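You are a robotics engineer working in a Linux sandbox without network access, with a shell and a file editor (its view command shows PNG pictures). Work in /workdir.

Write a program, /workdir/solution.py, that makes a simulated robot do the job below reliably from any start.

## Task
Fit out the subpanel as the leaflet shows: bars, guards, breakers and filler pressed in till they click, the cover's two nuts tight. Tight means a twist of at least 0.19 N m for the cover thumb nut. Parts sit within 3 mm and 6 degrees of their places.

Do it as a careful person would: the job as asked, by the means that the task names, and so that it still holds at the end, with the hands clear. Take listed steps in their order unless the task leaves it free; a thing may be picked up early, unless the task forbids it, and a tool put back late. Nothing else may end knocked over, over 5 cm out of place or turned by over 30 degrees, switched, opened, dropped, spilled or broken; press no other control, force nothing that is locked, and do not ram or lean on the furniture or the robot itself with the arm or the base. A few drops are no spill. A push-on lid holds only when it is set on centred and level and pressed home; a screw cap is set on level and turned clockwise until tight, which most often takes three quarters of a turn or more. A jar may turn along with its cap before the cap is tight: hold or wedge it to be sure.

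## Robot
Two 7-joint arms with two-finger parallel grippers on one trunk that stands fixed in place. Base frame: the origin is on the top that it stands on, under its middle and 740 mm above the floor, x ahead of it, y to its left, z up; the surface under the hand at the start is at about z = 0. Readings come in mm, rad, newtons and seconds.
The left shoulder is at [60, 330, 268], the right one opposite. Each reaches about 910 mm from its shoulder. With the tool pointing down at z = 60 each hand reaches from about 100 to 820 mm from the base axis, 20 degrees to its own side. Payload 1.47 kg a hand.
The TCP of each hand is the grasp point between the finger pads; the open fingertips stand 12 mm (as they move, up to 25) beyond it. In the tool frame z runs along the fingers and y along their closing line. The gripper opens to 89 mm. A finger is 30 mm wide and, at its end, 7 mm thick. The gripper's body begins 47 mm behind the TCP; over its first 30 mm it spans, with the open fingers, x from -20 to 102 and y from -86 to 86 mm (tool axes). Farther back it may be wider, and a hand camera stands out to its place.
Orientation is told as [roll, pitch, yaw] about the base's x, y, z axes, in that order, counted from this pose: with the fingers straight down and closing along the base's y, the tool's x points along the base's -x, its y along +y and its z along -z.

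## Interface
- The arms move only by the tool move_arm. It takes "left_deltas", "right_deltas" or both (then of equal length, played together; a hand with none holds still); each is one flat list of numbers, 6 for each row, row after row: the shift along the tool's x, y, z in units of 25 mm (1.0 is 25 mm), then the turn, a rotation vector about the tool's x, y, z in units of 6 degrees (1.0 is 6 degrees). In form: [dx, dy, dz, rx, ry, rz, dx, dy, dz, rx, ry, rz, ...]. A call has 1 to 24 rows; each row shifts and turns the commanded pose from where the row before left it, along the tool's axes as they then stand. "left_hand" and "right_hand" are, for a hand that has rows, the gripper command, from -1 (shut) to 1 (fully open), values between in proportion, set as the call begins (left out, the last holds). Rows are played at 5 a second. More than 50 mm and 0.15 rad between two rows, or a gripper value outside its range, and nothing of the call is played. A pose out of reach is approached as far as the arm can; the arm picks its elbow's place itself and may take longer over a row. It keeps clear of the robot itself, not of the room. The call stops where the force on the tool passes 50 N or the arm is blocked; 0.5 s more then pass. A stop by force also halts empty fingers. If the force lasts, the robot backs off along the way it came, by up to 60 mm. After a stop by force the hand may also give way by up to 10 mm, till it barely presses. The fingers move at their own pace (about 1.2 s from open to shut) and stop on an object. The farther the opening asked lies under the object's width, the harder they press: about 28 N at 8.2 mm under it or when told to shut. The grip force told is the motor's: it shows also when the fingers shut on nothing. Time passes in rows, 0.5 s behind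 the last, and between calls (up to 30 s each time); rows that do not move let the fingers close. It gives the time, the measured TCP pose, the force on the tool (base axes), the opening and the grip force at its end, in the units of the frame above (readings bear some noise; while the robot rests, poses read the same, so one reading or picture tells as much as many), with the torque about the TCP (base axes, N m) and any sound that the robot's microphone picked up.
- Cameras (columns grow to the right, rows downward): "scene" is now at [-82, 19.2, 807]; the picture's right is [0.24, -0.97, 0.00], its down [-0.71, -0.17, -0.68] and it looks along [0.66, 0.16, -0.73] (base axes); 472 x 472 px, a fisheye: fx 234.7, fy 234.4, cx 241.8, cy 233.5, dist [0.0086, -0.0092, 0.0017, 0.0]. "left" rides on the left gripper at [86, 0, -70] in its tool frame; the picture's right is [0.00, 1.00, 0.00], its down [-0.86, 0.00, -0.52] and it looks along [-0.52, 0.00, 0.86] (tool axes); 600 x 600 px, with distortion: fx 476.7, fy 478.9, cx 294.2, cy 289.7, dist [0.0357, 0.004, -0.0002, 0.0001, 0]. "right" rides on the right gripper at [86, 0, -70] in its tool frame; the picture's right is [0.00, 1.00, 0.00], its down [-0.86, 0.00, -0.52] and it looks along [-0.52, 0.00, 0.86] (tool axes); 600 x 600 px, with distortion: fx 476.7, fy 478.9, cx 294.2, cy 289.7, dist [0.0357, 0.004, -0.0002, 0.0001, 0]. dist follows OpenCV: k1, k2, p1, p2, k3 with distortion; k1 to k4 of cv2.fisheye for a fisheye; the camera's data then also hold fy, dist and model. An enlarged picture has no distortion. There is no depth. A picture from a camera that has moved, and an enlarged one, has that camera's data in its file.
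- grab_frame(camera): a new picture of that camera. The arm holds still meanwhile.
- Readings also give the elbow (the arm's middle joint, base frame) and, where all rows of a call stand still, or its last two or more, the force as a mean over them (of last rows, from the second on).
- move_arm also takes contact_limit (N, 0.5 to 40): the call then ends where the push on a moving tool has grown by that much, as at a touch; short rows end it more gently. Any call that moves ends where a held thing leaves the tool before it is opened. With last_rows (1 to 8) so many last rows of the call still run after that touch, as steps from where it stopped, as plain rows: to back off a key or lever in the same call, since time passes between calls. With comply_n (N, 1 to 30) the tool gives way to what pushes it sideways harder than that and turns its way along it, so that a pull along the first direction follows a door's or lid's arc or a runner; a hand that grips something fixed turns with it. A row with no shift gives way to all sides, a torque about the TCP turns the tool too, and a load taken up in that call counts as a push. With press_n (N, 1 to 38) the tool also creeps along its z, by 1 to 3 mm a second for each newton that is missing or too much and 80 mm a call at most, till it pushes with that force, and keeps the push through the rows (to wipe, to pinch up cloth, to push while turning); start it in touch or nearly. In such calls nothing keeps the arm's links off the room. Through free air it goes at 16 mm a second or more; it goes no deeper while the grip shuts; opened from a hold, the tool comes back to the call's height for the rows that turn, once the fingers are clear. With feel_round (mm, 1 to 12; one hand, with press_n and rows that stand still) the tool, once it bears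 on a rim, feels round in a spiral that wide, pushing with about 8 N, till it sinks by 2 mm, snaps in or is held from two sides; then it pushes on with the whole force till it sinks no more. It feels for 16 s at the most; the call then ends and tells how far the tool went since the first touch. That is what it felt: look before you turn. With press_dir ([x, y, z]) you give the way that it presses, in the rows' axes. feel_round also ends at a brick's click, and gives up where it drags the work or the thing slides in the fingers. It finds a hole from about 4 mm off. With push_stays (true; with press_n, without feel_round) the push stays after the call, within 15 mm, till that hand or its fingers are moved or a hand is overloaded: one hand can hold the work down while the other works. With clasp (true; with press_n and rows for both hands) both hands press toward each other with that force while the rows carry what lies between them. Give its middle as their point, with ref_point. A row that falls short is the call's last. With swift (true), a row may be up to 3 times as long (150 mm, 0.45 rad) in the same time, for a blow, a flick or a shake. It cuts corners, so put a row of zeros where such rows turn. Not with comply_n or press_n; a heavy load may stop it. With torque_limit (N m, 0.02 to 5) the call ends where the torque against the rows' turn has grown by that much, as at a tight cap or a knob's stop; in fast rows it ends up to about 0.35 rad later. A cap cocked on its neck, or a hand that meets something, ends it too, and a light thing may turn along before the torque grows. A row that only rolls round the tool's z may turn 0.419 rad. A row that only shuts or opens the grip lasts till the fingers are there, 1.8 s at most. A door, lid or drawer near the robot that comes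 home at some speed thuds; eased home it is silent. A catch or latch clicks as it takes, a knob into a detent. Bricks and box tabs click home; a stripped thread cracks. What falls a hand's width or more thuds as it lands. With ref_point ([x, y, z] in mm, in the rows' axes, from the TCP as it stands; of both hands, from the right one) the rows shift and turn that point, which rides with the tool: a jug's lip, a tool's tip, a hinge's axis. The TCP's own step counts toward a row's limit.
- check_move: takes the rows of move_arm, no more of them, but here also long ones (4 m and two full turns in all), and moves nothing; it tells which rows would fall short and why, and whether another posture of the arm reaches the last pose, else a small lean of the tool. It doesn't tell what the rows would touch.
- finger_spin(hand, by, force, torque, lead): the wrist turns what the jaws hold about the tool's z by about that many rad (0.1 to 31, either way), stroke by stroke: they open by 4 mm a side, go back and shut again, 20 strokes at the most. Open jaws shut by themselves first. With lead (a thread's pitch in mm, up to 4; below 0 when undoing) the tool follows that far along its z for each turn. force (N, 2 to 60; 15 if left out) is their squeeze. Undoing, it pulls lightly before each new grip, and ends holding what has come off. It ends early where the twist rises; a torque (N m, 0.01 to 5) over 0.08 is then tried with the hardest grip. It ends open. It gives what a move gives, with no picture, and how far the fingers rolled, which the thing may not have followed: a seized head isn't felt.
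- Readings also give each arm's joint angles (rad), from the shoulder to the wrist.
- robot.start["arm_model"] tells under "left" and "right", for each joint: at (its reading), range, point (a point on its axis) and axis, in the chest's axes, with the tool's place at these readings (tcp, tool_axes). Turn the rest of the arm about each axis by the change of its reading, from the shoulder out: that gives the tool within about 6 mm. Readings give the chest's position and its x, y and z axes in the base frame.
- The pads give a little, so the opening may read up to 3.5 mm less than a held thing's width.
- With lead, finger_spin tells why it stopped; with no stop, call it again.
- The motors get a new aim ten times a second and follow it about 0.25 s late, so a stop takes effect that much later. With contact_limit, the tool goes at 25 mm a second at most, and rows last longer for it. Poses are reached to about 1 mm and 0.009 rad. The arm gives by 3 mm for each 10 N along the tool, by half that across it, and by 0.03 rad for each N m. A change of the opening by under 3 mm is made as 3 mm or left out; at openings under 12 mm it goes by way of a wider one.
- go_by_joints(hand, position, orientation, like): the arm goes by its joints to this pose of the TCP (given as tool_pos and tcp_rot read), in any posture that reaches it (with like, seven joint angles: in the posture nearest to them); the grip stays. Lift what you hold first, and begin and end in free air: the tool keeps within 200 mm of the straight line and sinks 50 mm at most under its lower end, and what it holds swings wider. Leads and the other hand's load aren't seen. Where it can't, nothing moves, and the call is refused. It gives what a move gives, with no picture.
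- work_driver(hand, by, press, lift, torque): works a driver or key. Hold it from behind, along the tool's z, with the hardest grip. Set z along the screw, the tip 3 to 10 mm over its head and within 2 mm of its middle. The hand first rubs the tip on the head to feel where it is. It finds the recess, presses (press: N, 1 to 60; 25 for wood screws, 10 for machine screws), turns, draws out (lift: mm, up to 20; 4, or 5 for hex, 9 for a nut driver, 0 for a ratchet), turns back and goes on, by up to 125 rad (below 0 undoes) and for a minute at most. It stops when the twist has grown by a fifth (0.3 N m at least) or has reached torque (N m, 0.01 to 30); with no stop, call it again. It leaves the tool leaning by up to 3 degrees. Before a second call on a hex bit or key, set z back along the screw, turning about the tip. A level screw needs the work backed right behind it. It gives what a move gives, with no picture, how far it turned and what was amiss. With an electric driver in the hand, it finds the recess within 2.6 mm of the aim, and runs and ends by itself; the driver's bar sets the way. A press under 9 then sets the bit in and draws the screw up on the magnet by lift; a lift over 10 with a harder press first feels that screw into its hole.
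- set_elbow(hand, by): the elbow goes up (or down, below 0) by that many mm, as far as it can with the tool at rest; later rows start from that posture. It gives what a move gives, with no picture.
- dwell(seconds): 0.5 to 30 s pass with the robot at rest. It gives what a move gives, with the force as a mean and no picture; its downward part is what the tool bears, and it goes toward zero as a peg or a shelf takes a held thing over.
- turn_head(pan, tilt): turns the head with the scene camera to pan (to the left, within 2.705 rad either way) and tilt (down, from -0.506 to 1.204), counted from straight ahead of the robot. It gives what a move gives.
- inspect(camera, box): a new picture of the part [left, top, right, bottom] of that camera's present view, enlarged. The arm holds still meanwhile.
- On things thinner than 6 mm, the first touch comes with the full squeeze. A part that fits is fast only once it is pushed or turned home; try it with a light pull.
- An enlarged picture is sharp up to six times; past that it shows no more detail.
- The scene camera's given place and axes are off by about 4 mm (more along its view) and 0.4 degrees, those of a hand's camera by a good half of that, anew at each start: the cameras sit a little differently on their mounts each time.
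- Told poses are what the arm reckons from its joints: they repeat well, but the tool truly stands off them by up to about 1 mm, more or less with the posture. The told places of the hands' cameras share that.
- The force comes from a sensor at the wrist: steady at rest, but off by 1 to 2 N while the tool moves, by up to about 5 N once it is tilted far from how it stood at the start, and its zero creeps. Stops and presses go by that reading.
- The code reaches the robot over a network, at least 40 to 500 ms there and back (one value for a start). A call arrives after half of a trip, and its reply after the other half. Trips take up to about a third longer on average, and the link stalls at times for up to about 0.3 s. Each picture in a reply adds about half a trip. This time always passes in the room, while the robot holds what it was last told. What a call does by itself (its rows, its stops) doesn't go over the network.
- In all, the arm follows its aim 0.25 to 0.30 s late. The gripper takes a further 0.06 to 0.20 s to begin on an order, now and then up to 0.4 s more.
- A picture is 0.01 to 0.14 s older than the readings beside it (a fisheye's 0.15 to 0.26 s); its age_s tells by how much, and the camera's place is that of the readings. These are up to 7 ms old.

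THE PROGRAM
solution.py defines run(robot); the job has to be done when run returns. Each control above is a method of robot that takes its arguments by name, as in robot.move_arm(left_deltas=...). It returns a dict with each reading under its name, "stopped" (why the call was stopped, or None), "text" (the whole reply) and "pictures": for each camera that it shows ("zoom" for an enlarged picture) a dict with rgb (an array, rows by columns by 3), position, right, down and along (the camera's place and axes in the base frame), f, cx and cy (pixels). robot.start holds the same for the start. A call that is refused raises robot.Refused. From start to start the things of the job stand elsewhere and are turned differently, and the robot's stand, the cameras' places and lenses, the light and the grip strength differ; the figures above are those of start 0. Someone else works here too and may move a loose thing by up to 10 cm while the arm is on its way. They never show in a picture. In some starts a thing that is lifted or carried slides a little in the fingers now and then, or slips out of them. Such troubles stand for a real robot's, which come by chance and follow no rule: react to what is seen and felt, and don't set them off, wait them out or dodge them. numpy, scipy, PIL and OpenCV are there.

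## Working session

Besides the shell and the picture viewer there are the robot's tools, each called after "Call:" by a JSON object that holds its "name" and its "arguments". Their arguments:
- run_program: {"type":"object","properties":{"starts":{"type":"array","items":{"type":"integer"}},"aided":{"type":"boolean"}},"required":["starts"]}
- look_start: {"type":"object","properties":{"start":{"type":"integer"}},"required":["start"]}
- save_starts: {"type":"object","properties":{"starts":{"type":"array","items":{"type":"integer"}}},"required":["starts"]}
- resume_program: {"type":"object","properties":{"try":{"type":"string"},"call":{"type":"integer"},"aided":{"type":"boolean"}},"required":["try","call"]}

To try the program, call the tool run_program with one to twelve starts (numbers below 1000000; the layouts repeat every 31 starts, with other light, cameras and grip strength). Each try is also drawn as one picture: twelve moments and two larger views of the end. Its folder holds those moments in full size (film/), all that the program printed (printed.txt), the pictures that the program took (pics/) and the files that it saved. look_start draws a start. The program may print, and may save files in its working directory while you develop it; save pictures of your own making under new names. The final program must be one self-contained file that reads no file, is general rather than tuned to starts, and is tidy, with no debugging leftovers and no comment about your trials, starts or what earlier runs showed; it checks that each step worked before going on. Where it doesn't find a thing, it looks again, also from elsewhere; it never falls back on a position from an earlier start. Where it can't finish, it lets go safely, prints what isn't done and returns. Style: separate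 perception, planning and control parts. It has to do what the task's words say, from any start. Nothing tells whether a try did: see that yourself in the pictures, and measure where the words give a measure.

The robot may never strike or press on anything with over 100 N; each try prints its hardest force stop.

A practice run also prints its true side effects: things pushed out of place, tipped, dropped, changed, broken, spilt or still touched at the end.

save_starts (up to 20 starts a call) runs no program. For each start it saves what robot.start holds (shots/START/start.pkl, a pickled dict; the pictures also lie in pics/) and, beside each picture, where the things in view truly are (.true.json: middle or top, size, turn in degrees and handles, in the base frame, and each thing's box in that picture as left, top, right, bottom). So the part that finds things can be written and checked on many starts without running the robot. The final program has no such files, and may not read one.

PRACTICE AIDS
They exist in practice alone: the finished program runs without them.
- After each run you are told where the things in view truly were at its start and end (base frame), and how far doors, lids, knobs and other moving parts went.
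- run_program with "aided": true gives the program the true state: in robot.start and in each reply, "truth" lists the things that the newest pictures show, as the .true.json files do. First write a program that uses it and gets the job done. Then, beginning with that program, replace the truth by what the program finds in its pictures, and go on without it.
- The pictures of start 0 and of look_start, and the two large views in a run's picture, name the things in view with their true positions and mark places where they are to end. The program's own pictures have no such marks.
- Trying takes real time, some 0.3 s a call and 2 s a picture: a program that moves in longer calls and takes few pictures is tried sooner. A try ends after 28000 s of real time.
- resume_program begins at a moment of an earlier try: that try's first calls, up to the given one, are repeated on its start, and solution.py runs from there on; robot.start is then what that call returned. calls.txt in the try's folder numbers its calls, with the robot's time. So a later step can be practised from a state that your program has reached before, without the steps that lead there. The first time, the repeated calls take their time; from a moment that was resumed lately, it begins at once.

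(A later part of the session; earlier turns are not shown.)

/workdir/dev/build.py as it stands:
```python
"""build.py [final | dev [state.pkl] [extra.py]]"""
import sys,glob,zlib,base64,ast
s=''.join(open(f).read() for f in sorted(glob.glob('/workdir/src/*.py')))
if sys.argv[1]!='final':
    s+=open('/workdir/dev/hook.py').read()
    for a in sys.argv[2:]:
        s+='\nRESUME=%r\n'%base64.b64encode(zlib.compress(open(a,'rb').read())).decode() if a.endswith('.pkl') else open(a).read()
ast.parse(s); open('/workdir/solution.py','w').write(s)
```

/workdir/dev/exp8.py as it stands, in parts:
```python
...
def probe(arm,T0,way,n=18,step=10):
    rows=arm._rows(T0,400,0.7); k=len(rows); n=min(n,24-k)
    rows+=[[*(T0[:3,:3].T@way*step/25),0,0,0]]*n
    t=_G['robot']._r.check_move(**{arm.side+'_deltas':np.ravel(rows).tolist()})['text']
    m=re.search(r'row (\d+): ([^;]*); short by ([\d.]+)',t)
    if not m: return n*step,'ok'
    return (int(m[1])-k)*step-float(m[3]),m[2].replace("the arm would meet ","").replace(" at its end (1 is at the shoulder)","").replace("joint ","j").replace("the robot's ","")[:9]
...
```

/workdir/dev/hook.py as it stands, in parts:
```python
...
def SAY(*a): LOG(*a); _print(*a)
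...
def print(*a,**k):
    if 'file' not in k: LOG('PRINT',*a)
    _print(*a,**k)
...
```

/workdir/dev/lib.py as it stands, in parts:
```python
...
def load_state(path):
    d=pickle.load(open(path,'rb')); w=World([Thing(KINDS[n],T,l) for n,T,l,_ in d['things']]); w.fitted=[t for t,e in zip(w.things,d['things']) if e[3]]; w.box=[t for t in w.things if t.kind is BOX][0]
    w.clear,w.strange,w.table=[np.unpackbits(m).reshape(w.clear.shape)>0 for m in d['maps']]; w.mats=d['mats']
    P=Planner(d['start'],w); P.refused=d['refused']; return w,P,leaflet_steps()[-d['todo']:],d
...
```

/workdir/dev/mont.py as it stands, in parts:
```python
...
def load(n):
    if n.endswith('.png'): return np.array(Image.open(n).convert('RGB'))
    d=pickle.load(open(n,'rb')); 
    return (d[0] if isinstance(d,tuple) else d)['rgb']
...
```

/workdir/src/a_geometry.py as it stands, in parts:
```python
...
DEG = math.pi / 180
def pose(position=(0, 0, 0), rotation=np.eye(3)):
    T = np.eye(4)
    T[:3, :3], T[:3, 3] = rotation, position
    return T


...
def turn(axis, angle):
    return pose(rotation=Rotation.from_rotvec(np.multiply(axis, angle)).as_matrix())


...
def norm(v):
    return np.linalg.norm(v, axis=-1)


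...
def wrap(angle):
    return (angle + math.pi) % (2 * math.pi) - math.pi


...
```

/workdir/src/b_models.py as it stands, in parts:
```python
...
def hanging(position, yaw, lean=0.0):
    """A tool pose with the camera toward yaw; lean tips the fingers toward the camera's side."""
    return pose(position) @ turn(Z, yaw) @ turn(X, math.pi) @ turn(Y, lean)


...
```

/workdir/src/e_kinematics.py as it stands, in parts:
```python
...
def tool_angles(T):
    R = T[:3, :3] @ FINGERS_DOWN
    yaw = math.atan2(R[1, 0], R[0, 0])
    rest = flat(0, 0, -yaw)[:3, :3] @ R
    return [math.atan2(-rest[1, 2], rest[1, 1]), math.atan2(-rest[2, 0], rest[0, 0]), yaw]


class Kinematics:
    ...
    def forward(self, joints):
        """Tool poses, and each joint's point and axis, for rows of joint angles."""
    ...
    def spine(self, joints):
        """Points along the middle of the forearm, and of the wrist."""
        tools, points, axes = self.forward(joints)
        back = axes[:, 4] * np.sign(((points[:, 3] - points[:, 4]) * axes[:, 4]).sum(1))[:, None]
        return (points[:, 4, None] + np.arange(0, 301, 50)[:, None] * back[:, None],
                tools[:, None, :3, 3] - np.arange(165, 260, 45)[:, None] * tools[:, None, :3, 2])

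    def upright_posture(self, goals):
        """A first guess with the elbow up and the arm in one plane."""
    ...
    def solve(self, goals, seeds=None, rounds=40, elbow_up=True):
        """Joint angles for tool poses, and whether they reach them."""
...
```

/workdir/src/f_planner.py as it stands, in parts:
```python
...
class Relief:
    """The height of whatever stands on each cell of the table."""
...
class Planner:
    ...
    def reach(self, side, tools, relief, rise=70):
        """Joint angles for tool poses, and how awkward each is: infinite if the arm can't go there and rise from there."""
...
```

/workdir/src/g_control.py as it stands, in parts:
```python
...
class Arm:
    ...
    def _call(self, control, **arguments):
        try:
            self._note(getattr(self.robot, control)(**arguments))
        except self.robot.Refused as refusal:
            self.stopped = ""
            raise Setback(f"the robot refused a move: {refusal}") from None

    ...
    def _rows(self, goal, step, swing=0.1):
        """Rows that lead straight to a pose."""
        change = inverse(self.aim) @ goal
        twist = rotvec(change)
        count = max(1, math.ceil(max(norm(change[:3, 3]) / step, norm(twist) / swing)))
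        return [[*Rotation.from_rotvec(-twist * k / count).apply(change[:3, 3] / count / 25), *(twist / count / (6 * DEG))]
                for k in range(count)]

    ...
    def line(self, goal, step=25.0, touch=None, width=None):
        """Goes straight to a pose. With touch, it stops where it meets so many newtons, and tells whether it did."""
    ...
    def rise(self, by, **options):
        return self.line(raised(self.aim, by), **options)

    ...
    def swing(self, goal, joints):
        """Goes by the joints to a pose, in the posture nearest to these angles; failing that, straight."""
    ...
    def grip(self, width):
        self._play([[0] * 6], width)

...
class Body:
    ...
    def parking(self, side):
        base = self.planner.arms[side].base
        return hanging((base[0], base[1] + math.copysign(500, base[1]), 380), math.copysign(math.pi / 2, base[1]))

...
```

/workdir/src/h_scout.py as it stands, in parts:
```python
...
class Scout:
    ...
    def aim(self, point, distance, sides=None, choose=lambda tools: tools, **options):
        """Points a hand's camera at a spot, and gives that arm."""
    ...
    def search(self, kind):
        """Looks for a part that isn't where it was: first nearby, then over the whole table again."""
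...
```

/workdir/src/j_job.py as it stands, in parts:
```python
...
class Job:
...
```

View /tmp/w0.png

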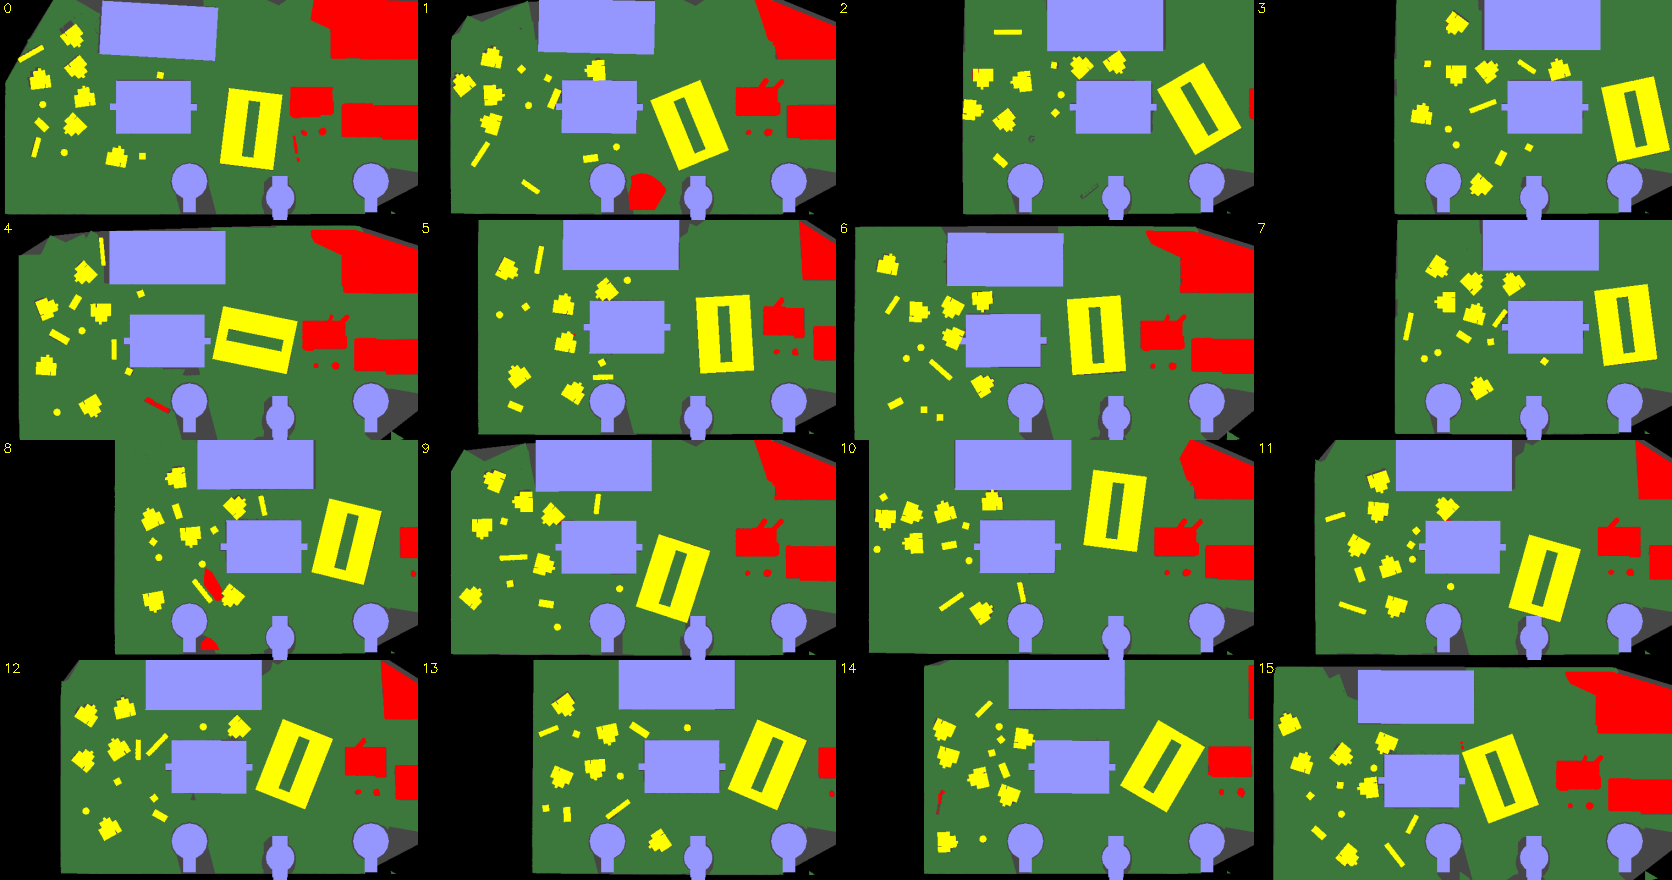

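```bash
cd /workdir; cat > dev/exp9.py <<'E'
import re
def ask(arm,T):
    t=_G['robot']._r.check_move(**{arm.side+'_deltas':np.ravel(arm._rows(T,200,0.7)).tolist()})['text']
    return (2 if 'every row' in t else 1 if 'another posture' in t else 0),t
def leaned(yaw,toward,by): return turn((-math.sin(toward),math.cos(toward),0),by)@hanging((0,0,0),yaw)
def prepare(job):
    B=job.body; L,R=B.arms['left'],B.arms['right']; F=np.array([60,330,0.]); out=[]
    def go(arm,T):
        j=job.planner.reach(arm.side,T,Relief(job.world),20)[0][0]; arm.swing(T,j)
    me={0:0,1:1,2:2,3:3,4:4,5:5}[int(np.argmin([norm(np.array(_G['robot'].start['right_tool_pos'])-p)+norm(np.array(_G['robot'].start['left_tool_pos'])-q) for p,q in IDS]))]
    for a in (L,R): a.rise(max(0,420-a.aim[2,3]))
    leans=[(0,0),(0,10),(0,20),(0,35),(90,20),(-90,20),(90,40),(-90,40),(45,30),(-45,30)]
    if me<4:
        go(R,B.parking('right')); go(L,hanging((400,330,380),0)); arm=L; th=0
        yaws=[(0,30,-30),(60,90,-60),(-90,135,180),(0,90)][me]
        if me==3: L.grip(30); leans=leans[:4]
    else:
        h=135*DEG; go(L,hanging(F+(500*math.cos(h),500*math.sin(h),380),h)); go(R,hanging((380,100,380),0)); arm=R; th=-20 if me==4 else 10
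        yaws=(0,45,-45,90); leans=[(0,0),(0,10),(-90,20),(-90,40),(-45,30)]
    u=np.array([math.cos(th*DEG),math.sin(th*DEG),0]); SAY('me',me,arm.side,th,_G['robot'].start['arm_model'][arm.side]['range'])
    for yaw in yaws:
        row=[]
        for toward,by in leans:
            lo,hi=60,252; why=''; best=0
            for _ in range(6):
                r=(lo+hi)/2; T=pose(F+r*u+(0,0,28))@leaned((yaw+th)*DEG,(toward+th)*DEG,by*DEG); c,t=ask(arm,T); out.append((arm.side,T,c,t))
                if c: hi=r; best=c
                else: lo=r
            row.append('%d/%d:%.0f%s'%(toward,by,hi,' +*'[best]))
        SAY('cam',yaw,*row)
    pickle.dump(out,open('probe.pkl','wb'))
    job.todo=[]
Job.prepare=prepare
Job.leave=lambda s:None
E
python3 - <<'E'
import pickle,numpy as np
ids=[]
for i in range(6):
    s=pickle.load(open(f'/workdir/shots/{i}/start.pkl','rb')); ids.append((list(map(float,s['right_tool_pos'])),list(map(float,s['left_tool_pos']))))
print(ids); open('/workdir/dev/exp9.py','a').write('IDS=%r\n'%ids)
E
python3 dev/build.py dev dev/exp9.py
```

```text
[([462.6, 17.0, 282.6], [67.9, 730.3, 380.6]), ([384.9, 73.3, 324.7], [68.9, 730.6, 276.4]), ([388.4, 50.0, 343.0], [356.8, 531.6, 320.1]), ([459.8, -55.2, 348.9], [419.2, 271.8, 330.3]), ([388.4, 46.8, 314.9], [68.8, 730.5, 324.1]), ([390.2, 35.1, 337.3], [68.7, 730.2, 380.4])]
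```

Call:
{"name": "run_program", "arguments": {"starts": [0,1,2,3,4,5]}}

```text
start 0: the program ran to its end; ended at 50 s after 184 calls; force stops 0; side effects: none; picture: runs/027_start0/film.png
truly, at the start (base frame, mm): subpanel cover middle [248.0, 107.0, 11.0], turned 173.0 degrees; neutral bar middle [523.0, 906.0, 7.0], turned 120.0 degrees; ground bar middle [184.0, 887.0, 7.0], turned -15.0 degrees; lug guard middle [151.0, 502.0, 10.0], turned -180.0 degrees; main breaker middle [581.0, 750.0, 25.0], turned -119.0 degrees; blue-handled breaker middle [258.0, 755.0, 12.0], turned 158.0 degrees; red-handled breaker middle [435.0, 873.0, 12.0], turned 31.0 degrees; red-handled breaker middle [468.0, 735.0, 12.0], turned -117.0 degrees; blue-handled breaker middle [152.0, 592.0, 12.0], turned 13.0 degrees; ground fault breaker middle [370.0, 713.0, 12.0], turned 31.0 degrees; filler plate middle [265.0, 867.0, 9.0], turned -45.0 degrees; cover thumb nut middle [339.0, 863.0, 7.0], turned -178.0 degrees; cover thumb nut middle [165.0, 785.0, 7.0], turned -43.0 degrees; blue pex pipe middle [380.0, -60.0, 53.0], turned -90.0 degrees; red pex pipe middle [380.0, -110.0, 53.0], turned -90.0 degrees; white pex pipe middle [380.0, -160.0, 53.0], turned -90.0 degrees
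truly, at the end (base frame, mm): subpanel cover middle [248.0, 107.0, 11.0], turned 173.0 degrees; neutral bar middle [523.0, 906.0, 7.0], turned 120.0 degrees; ground bar middle [184.0, 887.0, 7.0], turned -15.0 degrees; lug guard middle [151.0, 502.0, 10.0], turned -180.0 degrees; main breaker middle [581.0, 750.0, 25.0], turned -119.0 degrees; blue-handled breaker middle [258.0, 755.0, 12.0], turned 158.0 degrees; red-handled breaker middle [435.0, 873.0, 12.0], turned 31.0 degrees; red-handled breaker middle [468.0, 735.0, 12.0], turned -117.0 degrees; blue-handled breaker middle [152.0, 592.0, 12.0], turned 13.0 degrees; ground fault breaker middle [370.0, 713.0, 12.0], turned 31.0 degrees; filler plate middle [265.0, 867.0, 9.0], turned -45.0 degrees; cover thumb nut middle [339.0, 863.0, 7.0], turned -178.0 degrees; cover thumb nut middle [165.0, 785.0, 7.0], turned -43.0 degrees; subpanel leaflet middle [605.0, 449.0, 133.0], turned -93.0 degrees
me 0 left 0 [[-3.05433, 3.05433], [-2.02458, 2.05949], [-3.05433, 3.05433], [-0.05236, 3.15905], [-3.05433, 3.05433], [-1.65806, 3.10669], [-3.05433, 3.05433]]
cam 0 0/0:129+ 0/10:114+ 0/20:96* 0/35:84* 90/20:129+ -90/20:129+ 90/40:117* -90/40:111* 45/30:93* -45/30:93*
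cam 30 0/0:129+ 0/10:114+ 0/20:114* 0/35:114* 90/20:129+ -90/20:123+ 90/40:117* -90/40:126* 45/30:111* -45/30:111*
cam -30 0/0:129+ 0/10:114+ 0/20:114* 0/35:111* 90/20:123+ -90/20:129+ 90/40:126* -90/40:111* 45/30:111* -45/30:111*
left 0 calls 4 clock 11.2 real 278

start 1: the program ran to its end; ended at 24 s after 184 calls; force stops 0; side effects: none; picture: runs/027_start1/film.png
truly, at the start (base frame, mm): subpanel cover middle [265.0, 33.0, 11.0], turned 22.0 degrees; neutral bar middle [158.0, 791.0, 7.0], turned 147.0 degrees; ground bar middle [40.0, 609.0, 7.0], turned -124.0 degrees; lug guard middle [466.0, 642.0, 10.0], turned -134.0 degrees; lug guard middle [433.0, 546.0, 10.0], turned -27.0 degrees; main breaker middle [462.0, 376.0, 25.0], turned 172.0 degrees; blue-handled breaker middle [512.0, 749.0, 12.0], turned 13.0 degrees; red-handled breaker middle [373.0, 742.0, 12.0], turned -64.0 degrees; red-handled breaker middle [416.0, 858.0, 12.0], turned 61.0 degrees; blue-handled breaker middle [271.0, 758.0, 12.0], turned 97.0 degrees; cover thumb nut middle [335.0, 616.0, 7.0], turned 174.0 degrees; blue pex pipe middle [380.0, -160.0, 53.0], turned -90.0 degrees; pipe stopper middle [320.0, -160.0, 26.0], turned -90.0 degrees; red pex pipe middle [380.0, -210.0, 53.0], turned -90.0 degrees; pipe stopper middle [320.0, -210.0, 26.0], turned -90.0 degrees; pipe block middle [350.0, -210.0, 13.0], turned -90.0 degrees
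truly, at the end (base frame, mm): subpanel cover middle [265.0, 33.0, 11.0], turned 22.0 degrees; neutral bar middle [158.0, 791.0, 7.0], turned 147.0 degrees; ground bar middle [40.0, 609.0, 7.0], turned -124.0 degrees; lug guard middle [466.0, 642.0, 10.0], turned -134.0 degrees; lug guard middle [433.0, 546.0, 10.0], turned -27.0 degrees; main breaker middle [462.0, 376.0, 25.0], turned 172.0 degrees; blue-handled breaker middle [512.0, 749.0, 12.0], turned 13.0 degrees; red-handled breaker middle [373.0, 742.0, 12.0], turned -64.0 degrees; red-handled breaker middle [416.0, 858.0, 12.0], turned 61.0 degrees; blue-handled breaker middle [271.0, 758.0, 12.0], turned 97.0 degrees; ground fault breaker middle [360.0, 523.0, 37.0], turned 67.0 degrees; cover thumb nut middle [335.0, 616.0, 7.0], turned 174.0 degrees; subpanel leaflet middle [622.0, 372.0, 133.0], turned -91.0 degrees
me 1 left 0 [[-3.05433, 3.05433], [-2.02458, 2.05949], [-3.05433, 3.05433], [-0.05236, 3.15905], [-3.05433, 3.05433], [-1.65806, 3.10669], [-3.05433, 3.05433]]
cam 60 0/0:150+ 0/10:138* 0/20:135* 0/35:132* 90/20:138+ -90/20:156* 90/40:135* -90/40:156* 45/30:138* -45/30:135*
cam 90 0/0:171+ 0/10:153* 0/20:141* 0/35:135* 90/20:168* -90/20:168* 90/40:159* -90/40:162* 45/30:141* -45/30:141*
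cam -60 0/0:150+ 0/10:138* 0/20:135* 0/35:132* 90/20:156* -90/20:141+ 90/40:156* -90/40:135* 45/30:135* -45/30:138*
left 0 calls 4 clock 10.3 real 206

start 2: the program ran to its end; ended at 22 s after 184 calls; force stops 0; side effects: none; picture: runs/027_start2/film.png
truly, at the start (base frame, mm): subpanel cover middle [328.0, -303.0, 11.0], turned 30.0 degrees; neutral bar middle [604.0, 394.0, 7.0], turned -90.0 degrees; ground bar middle [25.0, 98.0, 7.0], turned -51.0 degrees; lug guard middle [311.0, 220.0, 10.0], turned -44.0 degrees; lug guard middle [482.0, 221.0, 10.0], turned -99.0 degrees; main breaker middle [482.0, 132.0, 25.0], turned 66.0 degrees; blue-handled breaker middle [424.0, 347.0, 12.0], turned 119.0 degrees; red-handled breaker middle [277.0, 399.0, 12.0], turned -119.0 degrees; red-handled breaker middle [434.0, 484.0, 12.0], turned -157.0 degrees; blue-handled breaker middle [321.0, 519.0, 12.0], turned -68.0 degrees; ground fault breaker middle [487.0, -3.0, 12.0], turned -122.0 degrees; cover thumb nut middle [217.0, 307.0, 7.0], turned 114.0 degrees; cover thumb nut middle [376.0, 199.0, 7.0], turned -11.0 degrees; subpanel leaflet middle [634.0, 30.0, 133.0], turned -90.0 degrees
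truly, at the end (base frame, mm): subpanel cover middle [328.0, -303.0, 11.0], turned 30.0 degrees; neutral bar middle [604.0, 394.0, 7.0], turned -90.0 degrees; ground bar middle [25.0, 98.0, 7.0], turned -51.0 degrees; lug guard middle [311.0, 220.0, 10.0], turned -44.0 degrees; main breaker middle [482.0, 132.0, 25.0], turned 66.0 degrees; blue-handled breaker middle [424.0, 347.0, 12.0], turned 119.0 degrees; red-handled breaker middle [277.0, 399.0, 12.0], turned -119.0 degrees; red-handled breaker middle [434.0, 484.0, 12.0], turned -157.0 degrees; blue-handled breaker middle [321.0, 519.0, 12.0], turned -68.0 degrees; ground fault breaker middle [487.0, -3.0, 12.0], turned -122.0 degrees; cover thumb nut middle [217.0, 307.0, 7.0], turned 114.0 degrees; water manifold middle [277.0, -840.0, 42.0], turned -90.0 degrees
me 2 left 0 [[-3.05433, 3.05433], [-2.02458, 2.05949], [-3.05433, 3.05433], [-0.05236, 3.15905], [-3.05433, 3.05433], [-1.65806, 3.10669], [-3.05433, 3.05433]]
cam -90 0/0:168+ 0/10:150* 0/20:141* 0/35:135* 90/20:168* -90/20:168* 90/40:159* -90/40:159* 45/30:141* -45/30:141*
cam 135 0/0:135+ 0/10:126+ 0/20:129* 0/35:126* 90/20:138+ -90/20:150+ 90/40:141* -90/40:159+ 45/30:126* -45/30:126+
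cam 180 0/0:183+ 0/10:165* 0/20:147* 0/35:114* 90/20:180* -90/20:180+ 90/40:171* -90/40:174+ 45/30:138* -45/30:138+
left 0 calls 4 clock 11.7 real 218

start 3: the program ran to its end; ended at 28 s after 53 calls; force stops 0; side effects: none; picture: runs/027_start3/film.png
truly, at the start (base frame, mm): subpanel cover middle [287.0, -370.0, 11.0], turned -168.0 degrees; neutral bar middle [334.0, 186.0, 7.0], turned -69.0 degrees; ground bar middle [476.0, 26.0, 7.0], turned -124.0 degrees; lug guard middle [183.0, 19.0, 10.0], turned 153.0 degrees; lug guard middle [487.0, 386.0, 10.0], turned 178.0 degrees; main breaker middle [466.0, 164.0, 25.0], turned -29.0 degrees; blue-handled breaker middle [444.0, 282.0, 12.0], turned -156.0 degrees; red-handled breaker middle [308.0, 407.0, 12.0], turned 15.0 degrees; red-handled breaker middle [470.0, -89.0, 12.0], turned 97.0 degrees; blue-handled breaker middle [39.0, 200.0, 12.0], turned 161.0 degrees; ground fault breaker middle [627.0, 287.0, 12.0], turned 167.0 degrees; filler plate middle [144.0, 121.0, 9.0], turned 64.0 degrees; subpanel leaflet middle [634.0, -20.0, 133.0], turned -90.0 degrees
truly, at the end (base frame, mm): subpanel cover middle [287.0, -370.0, 11.0], turned -168.0 degrees; neutral bar middle [334.0, 186.0, 7.0], turned -69.0 degrees; ground bar middle [476.0, 26.0, 7.0], turned -124.0 degrees; lug guard middle [183.0, 19.0, 10.0], turned 153.0 degrees; lug guard middle [487.0, 386.0, 10.0], turned 178.0 degrees; main breaker middle [466.0, 164.0, 25.0], turned -29.0 degrees; blue-handled breaker middle [444.0, 282.0, 12.0], turned -156.0 degrees; red-handled breaker middle [308.0, 407.0, 12.0], turned 15.0 degrees; red-handled breaker middle [470.0, -89.0, 12.0], turned 97.0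 degrees; blue-handled breaker middle [39.0, 200.0, 12.0], turned 161.0 degrees; ground fault breaker middle [627.0, 287.0, 12.0], turned 167.0 degrees; filler plate middle [144.0, 121.0, 9.0], turned 64.0 degrees; water manifold middle [277.0, -890.0, 42.0], turned -90.0 degrees; air fill valve middle [238.0, -650.0, 21.0], turned -90.0 degrees
me 3 left 0 [[-3.05433, 3.05433], [-2.02458, 2.05949], [-3.05433, 3.05433], [-0.05236, 3.15905], [-3.05433, 3.05433], [-1.65806, 3.10669], [-3.05433, 3.05433]]
cam 0 0/0:129+ 0/10:114+ 0/20:96* 0/35:99*
cam 90 0/0:153+ 0/10:141* 0/20:129* 0/35:117*
left 0 calls 5 clock 13.6 real 126

start 4: the program ran to its end; ended at 21 s after 124 calls; force stops 0; side effects: none; picture: runs/027_start4/film.png
truly, at the start (base frame, mm): subpanel cover middle [281.0, 89.0, 11.0], turned 79.0 degrees; neutral bar middle [46.0, 450.0, 7.0], turned 62.0 degrees; ground bar middle [248.0, 604.0, 7.0], turned 0.0 degrees; lug guard middle [168.0, 551.0, 10.0], turned 154.0 degrees; main breaker middle [378.0, 652.0, 25.0], turned -156.0 degrees; blue-handled breaker middle [192.0, 849.0, 12.0], turned 19.0 degrees; red-handled breaker middle [294.0, 803.0, 37.0], turned 150.0 degrees; red-handled breaker middle [36.0, 684.0, 12.0], turned -126.0 degrees; blue-handled breaker middle [520.0, 715.0, 12.0], turned 157.0 degrees; ground fault breaker middle [400.0, 843.0, 12.0], turned -45.0 degrees; filler plate middle [421.0, 745.0, 9.0], turned -120.0 degrees; cover thumb nut middle [20.0, 812.0, 7.0], turned -103.0 degrees; cover thumb nut middle [317.0, 720.0, 7.0], turned 90.0 degrees; blue pex pipe middle [330.0, -110.0, 53.0], turned -90.0 degrees; red pex pipe middle [330.0, -160.0, 53.0], turned -90.0 degrees; white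 pex pipe middle [330.0, -210.0, 53.0], turned -90.0 degrees
truly, at the end (base frame, mm): subpanel cover middle [281.0, 89.0, 11.0], turned 79.0 degrees; neutral bar middle [46.0, 450.0, 7.0], turned 62.0 degrees; ground bar middle [248.0, 604.0, 7.0], turned 0.0 degrees; lug guard middle [168.0, 551.0, 10.0], turned 154.0 degrees; main breaker middle [378.0, 652.0, 25.0], turned -156.0 degrees; blue-handled breaker middle [192.0, 849.0, 12.0], turned 19.0 degrees; red-handled breaker middle [294.0, 803.0, 37.0], turned 150.0 degrees; red-handled breaker middle [36.0, 684.0, 12.0], turned -126.0 degrees; blue-handled breaker middle [520.0, 715.0, 12.0], turned 157.0 degrees; ground fault breaker middle [400.0, 843.0, 12.0], turned -45.0 degrees; filler plate middle [421.0, 745.0, 9.0], turned -120.0 degrees; cover thumb nut middle [20.0, 812.0, 7.0], turned -103.0 degrees; cover thumb nut middle [317.0, 720.0, 7.0], turned 90.0 degrees; blue pex pipe middle [330.0, -110.0, 53.0], turned -90.0 degrees; red pex pipe middle [330.0, -160.0, 53.0], turned -90.0 degrees; pipe stopper middle [270.0, -110.0, 26.0], turned -90.0 degrees
me 4 right -20 [[-3.05433, 3.05433], [-2.02458, 2.05949], [-3.05433, 3.05433], [-0.05236, 3.15905], [-3.05433, 3.05433], [-1.65806, 3.10669], [-3.05433, 3.05433]]
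cam 0 0/0:126* 0/10:111* -90/20:123* -90/40:102* -45/30:87*
cam 45 0/0:129* 0/10:126* -90/20:138* -90/40:138* -45/30:126*
cam -45 0/0:123* 0/10:120* -90/20:120* -90/40:114* -45/30:120*
cam 90 0/0:165* 0/10:150* -90/20:162* -90/40:153* -45/30:138*
left 0 calls 4 clock 10.8 real 117

start 5: the program ran to its end; ended at 28 s after 124 calls; force stops 0; side effects: none; picture: runs/027_start5/film.png
truly, at the start (base frame, mm): subpanel cover middle [303.0, -96.0, 11.0], turned -177.0 degrees; neutral bar middle [575.0, 579.0, 7.0], turned 170.0 degrees; ground bar middle [148.0, 345.0, 7.0], turned -88.0 degrees; lug guard middle [200.0, 350.0, 10.0], turned -152.0 degrees; lug guard middle [405.0, 627.0, 10.0], turned 125.0 degrees; main breaker middle [158.0, 658.0, 25.0], turned 59.0 degrees; blue-handled breaker middle [459.0, 340.0, 12.0], turned 153.0 degrees; red-handled breaker middle [97.0, 448.0, 12.0], turned -9.0 degrees; red-handled breaker middle [416.0, 488.0, 12.0], turned 15.0 degrees; blue-handled breaker middle [537.0, 689.0, 12.0], turned -94.0 degrees; ground fault breaker middle [277.0, 480.0, 12.0], turned 13.0 degrees; filler plate middle [42.0, 664.0, 9.0], turned 158.0 degrees; cover thumb nut middle [501.0, 258.0, 7.0], turned -36.0 degrees; cover thumb nut middle [375.0, 723.0, 7.0], turned 118.0 degrees; blue pex pipe middle [380.0, -260.0, 53.0], turned -90.0 degrees; subpanel leaflet middle [634.0, 280.0, 133.0], turned -90.0 degrees
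truly, at the end (base frame, mm): subpanel cover middle [303.0, -96.0, 11.0], turned -177.0 degrees; neutral bar middle [575.0, 579.0, 7.0], turned 170.0 degrees; ground bar middle [148.0, 345.0, 7.0], turned -88.0 degrees; lug guard middle [200.0, 350.0, 10.0], turned -152.0 degrees; lug guard middle [405.0, 627.0, 10.0], turned 125.0 degrees; main breaker middle [158.0, 658.0, 25.0], turned 59.0 degrees; blue-handled breaker middle [459.0, 340.0, 12.0], turned 153.0 degrees; red-handled breaker middle [97.0, 448.0, 12.0], turned -9.0 degrees; red-handled breaker middle [416.0, 488.0, 12.0], turned 15.0 degrees; blue-handled breaker middle [537.0, 689.0, 12.0], turned -94.0 degrees; ground fault breaker middle [277.0, 480.0, 12.0], turned 13.0 degrees; filler plate middle [42.0, 664.0, 9.0], turned 158.0 degrees; cover thumb nut middle [375.0, 723.0, 7.0], turned 118.0 degrees; subpanel leaflet middle [634.0, 280.0, 133.0], turned -90.0 degrees
me 5 right 10 [[-3.05433, 3.05433], [-2.02458, 2.05949], [-3.05433, 3.05433], [-0.05236, 3.15905], [-3.05433, 3.05433], [-1.65806, 3.10669], [-3.05433, 3.05433]]
cam 0 0/0:153* 0/10:114* -90/20:129* -90/40:114* -45/30:93*
cam 45 0/0:153* 0/10:126* -90/20:138* -90/40:141* -45/30:126*
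cam -45 0/0:153* 0/10:126* -90/20:126* -90/40:123* -45/30:126*
cam 90 0/0:168* 0/10:153* -90/20:168* -90/40:162* -45/30:141*
left 0 calls 4 clock 10.5 real 142
```

```bash
cd /workdir; export OMP_NUM_THREADS=1 OPENBLAS_NUM_THREADS=1; cat > /tmp/a.py <<'E'
import sys; sys.path.insert(0,'/workdir/dev')
from lib import *
w,P,steps,_=load_state('states/L0.pkl'); A=P.arms['left']; F=np.array([60,330,0.])
print(A.points-F,A.axes,A.zero,A.tool)
for r,z in ((130,28),(130,130),(200,130),(260,130)):
    T=hanging(F+(r,0,z),0); print('r,z',r,z)
    for j5 in (0,0.8,1.4,2.0,2.5,2.9):
      for j2,j3,j4 in ((-0.3,0,2.7),):
        seed=np.array([0,j2,j3,j4,j5,0.0,-j5]); 
        for s7 in (1,-1):
            seed[6]=s7*j5
            for s1 in (-0.4,0.4):
                seed[0]=s1*math.sin(j5); q,ok=A.solve(T,seed,40,False)
                if ok[0] and abs(q[0,4]-j5)<0.6:
                    _,pts,ax=A.forward(q); fo,wr=A.spine(q)
                    print(j5,q[0],'wrist',(pts[0,5]-F).round(),'elbow',(pts[0,3]-F).round(),'minr %.0f'%norm(fo[0,:,:2]-F[:2]).min()); break
            else: continue
            break
E
python3 /tmp/a.py
```

```text
[[  0.    0.1 268. ]
 [  0.    0.1 268. ]
 [ -5.3 -71.9 552. ]
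 [ -3.9 -21.1 564.9]
 [  5.8 324.4 627.4]
 [  5.8 324.4 627.4]
 [  8.  400.3 530.4]] [[ 0.    0.   -1.  ]
 [-1.    0.07  0.  ]
 [ 0.02  0.25 -0.97]
 [-1.    0.03 -0.01]
 [-0.03 -1.    0.04]
 [-1.    0.03  0.  ]
 [ 0.   -0.    1.  ]] [-1.5  -0.25 -0.05  1.86 -0.01  1.53  1.6 ] [[ -1.   -0.   -0.   67.9]
 [ -0.    1.    0.  730.3]
 [  0.    0.   -1.  380.6]
 [  0.    0.    0.    1. ]]
r,z 130 28
2.0 [ 1.16 -0.31 -0.87  2.97  2.56 -0.44 -2.29] wrist [180. -57. 275.] elbow [ 14.  69. 557.] minr 104
2.5 [ 0.93 -0.23 -0.72  2.94  2.75 -0.4  -2.55] wrist [193. -42. 275.] elbow [ 11.  44. 562.] minr 98
2.9 [ 0.42 -0.16 -0.34  2.92  2.99 -0.38 -2.92] wrist [204. -16. 275.] elbow [  9.  15. 565.] minr 97
r,z 130 130
2.0 [ 1.21 -0.86 -0.7   2.9   2.55 -1.06 -2.11] wrist [169. -65. 377.] elbow [-37. 196. 489.] minr 112
2.5 [ 0.83 -0.66 -0.51  2.86  2.76 -0.92 -2.49] wrist [190. -46. 377.] elbow [-78. 123. 528.] minr 82
2.9 [ 0.39 -0.55 -0.25  2.83  2.97 -0.85 -2.85] wrist [203. -22. 377.] elbow [-97.  53. 545.] minr 39
r,z 200 130
0 [ 0.   -0.97  0.    3.05  0.    1.06  0.  ] wrist [124.  -0. 377.] elbow [-213.    0.  476.] minr 7
0.8 [-0.42 -1.06  0.49  3.03  0.46  1.15 -0.37] wrist [129. -27. 377.] elbow [-202. -118.  452.] minr 75
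2.0 [ 1.38 -0.66 -0.99  2.68  2.48 -0.98 -2.23] wrist [247. -60. 377.] elbow [ 14. 162. 517.] minr 158
2.5 [ 0.98 -0.39 -0.78  2.63  2.77 -0.83 -2.64] wrist [267. -36. 377.] elbow [-12.  84. 553.] minr 100
2.9 [ 0.48 -0.27 -0.4   2.61  2.99 -0.79 -2.94] wrist [274. -15. 377.] elbow [-19.  33. 563.] minr 71
r,z 260 130
0 [ 0.   -0.62  0.    2.89  0.    0.88  0.  ] wrist [184.  -0. 377.] elbow [-129.    0.  536.] minr 8
0.8 [-0.53 -0.72  0.57  2.87  0.45  0.95 -0.35] wrist [189. -26. 377.] elbow [-123. -104.  518.] minr 89
2.5 [ 1.19 -0.12 -1.12  2.4   2.99 -0.8  -2.96] wrist [335. -14. 377.] elbow [ 39.  29. 562.] minr 126
```

```bash
cd /workdir; python3 - <<'E'
import pickle,glob,re,collections
c=collections.Counter()
for f in glob.glob('runs/027_start*/probe.pkl'):
    for side,T,k,t in pickle.load(open(f,'rb')):
        m=re.search(r'\(row \d+: ([^;]*);',t); c[side,k,m and m[1]]+=1
        if k==0 and c[side,k,m and m[1]]==1: print(t[:420])
for k,v in sorted(c.items(),key=str): print(k,v)
E
```

```text
left hand would fall short: row 3 (row 3: joint 2, 4 at its end (1 is at the shoulder); short by 72.0 mm and 0.0 rad; no clear posture reaches the last pose from here; it does with the tool turned by [0.0, 0.262, 0.0] rad about the base axes)
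left hand would fall short: row 3 (row 3: the arm would meet the robot's body; short by 36.0 mm and 0.035 rad; no clear posture reaches the last pose from here)
right hand would fall short: row 3 (row 3: the arm would meet the robot's body; short by 31.0 mm and 0.017 rad; no clear posture reaches the last pose from here; it does with the tool turned by [0.087, 0.244, 0.0] rad about the base axes)
left hand would fall short: row 3 (row 3: joint 4 at its end (1 is at the shoulder); short by 34.0 mm and 0.087 rad; no clear posture reaches the last pose from here; it does with the tool turned by [-0.454, 0.244, -0.087] rad about the base axes)
right hand would fall short: row 3 (row 3: the arm would meet the other arm; short by 55.0 mm and 0.017 rad; no clear posture reaches the last pose from here; it does with the tool turned by [0.297, 0.436, 0.0] rad about the base axes)
left hand would fall short: row 4 (row 4: joint 4, 7 at its end (1 is at the shoulder); short by 81.0 mm and 0.454 rad; no clear posture reaches the last pose from here)
('left', 0, "the arm would meet the robot's body") 184
('left', 0, 'joint 2, 4 at its end (1 is at the shoulder)') 57
('left', 0, 'joint 4 at its end (1 is at the shoulder)') 8
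('left', 0, 'joint 4, 7 at its end (1 is at the shoulder)') 11
('left', 1, "the arm would meet the robot's body") 30
('left', 1, 'joint 2, 4 at its end (1 is at the shoulder)') 30
('left', 1, 'joint 4 at its end (1 is at the shoulder)') 10
('left', 1, 'joint 4, 7 at its end (1 is at the shoulder)') 5
('left', 2, None) 253
('right', 0, "the arm would meet the robot's body") 99
('right', 0, 'the arm would meet the other arm') 13
('right', 2, None) 128
```

```bash
cd /workdir; tail -1 dev/exp9.py > dev/ids.py; cat > dev/exp10.py <<'E'
import re
def verdict(arm,*Ts):
    aim=arm.aim; rows=[]
    for T in Ts: rows+=arm._rows(T,50,0.3); arm.aim=T
    arm.aim=aim
    t=_G['robot']._r.check_move(**{arm.side+'_deltas':np.ravel(rows).tolist()})['text']
    m=re.search(r'row \d+: ([^;(]*)[^;]*; short by ([\d.]+)',t)
    return 'ok' if 'every row' in t else m[1][-12:]+m[2]
def prepare(job):
    B=job.body; L,R=B.arms['left'],B.arms['right']; F=np.array([60,330,0.]); A=job.planner.arms['left']
    def go(arm,T):
        j=job.planner.reach(arm.side,T,Relief(job.world),20)[0][0]; arm.swing(T,j)
    def flip(T,j5=2.6):
        s=A.upright_posture(T[None])[0]; sg=np.sign(j5)
        seed=np.array([s[0]+0.9*sg,-0.3,-0.7*sg,2.8,j5,-0.6,wrap(s[6]-j5)]); q,ok=A.solve(T,seed,40,False); return q[0],ok[0]
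    def joints(T,q):
        try: L._call('go_by_joints',hand='left',position=T[:3,3].tolist(),orientation=tool_angles(T),like=q.tolist()); L.aim=T; return 'went %s %s'%(L.joints,L.stopped[:40])
        except Setback as e: return 'REFUSED '+str(e)[26:70]
    me=int(np.argmin([norm(np.array(_G['robot'].start['right_tool_pos'])-p)+norm(np.array(_G['robot'].start['left_tool_pos'])-q) for p,q in IDS]))
    for a in (L,R): a.rise(max(0,420-a.aim[2,3]))
    go(R,B.parking('right')); go(L,hanging((400,330,300),0)); L.grip(38)
    yaw,by,j5=[(0,0,2.6),(30,0,2.6),(-30,0,-2.6),(0,10,2.6),(0,22,0),(80,0,2.6)][me]
    def at(r,z): return hanging(F+(r,0,z),yaw*DEG,-by*DEG)
    def ik(T): return flip(T,j5) if j5 else (lambda q,ok:(q[0],ok[0]))(*A.solve(T))
    SAY('me',me,yaw,by,j5)
    for z in (210,130):
        for r in (220,180,160,145,132,115,100):
            q,ok=ik(at(r,z)); res=joints(at(r,z),q)
            SAY(r,z,ok,q,res,'| down',*[verdict(L,at(x,z),at(x,28)) for x in (160,145,132,115,100)] if res[0]=='w' else '')
            if res[0]=='R' and r<200: break
    for r in (100,115,132,145,160):
        if verdict(L,at(r,130),at(r,125))=='ok':
            L.line(at(r,130)); L.line(at(r,125)); SAY('line',r,L.joints,L.tool[:3,3]); break
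    T=hanging((400,330,250),0); SAY('back',joints(T,A.solve(T)[0][0]))
    job.todo=[]
Job.prepare=prepare
Job.leave=lambda s:None
E
python3 dev/build.py dev dev/ids.py dev/exp10.py
```

```text
(no output)
```

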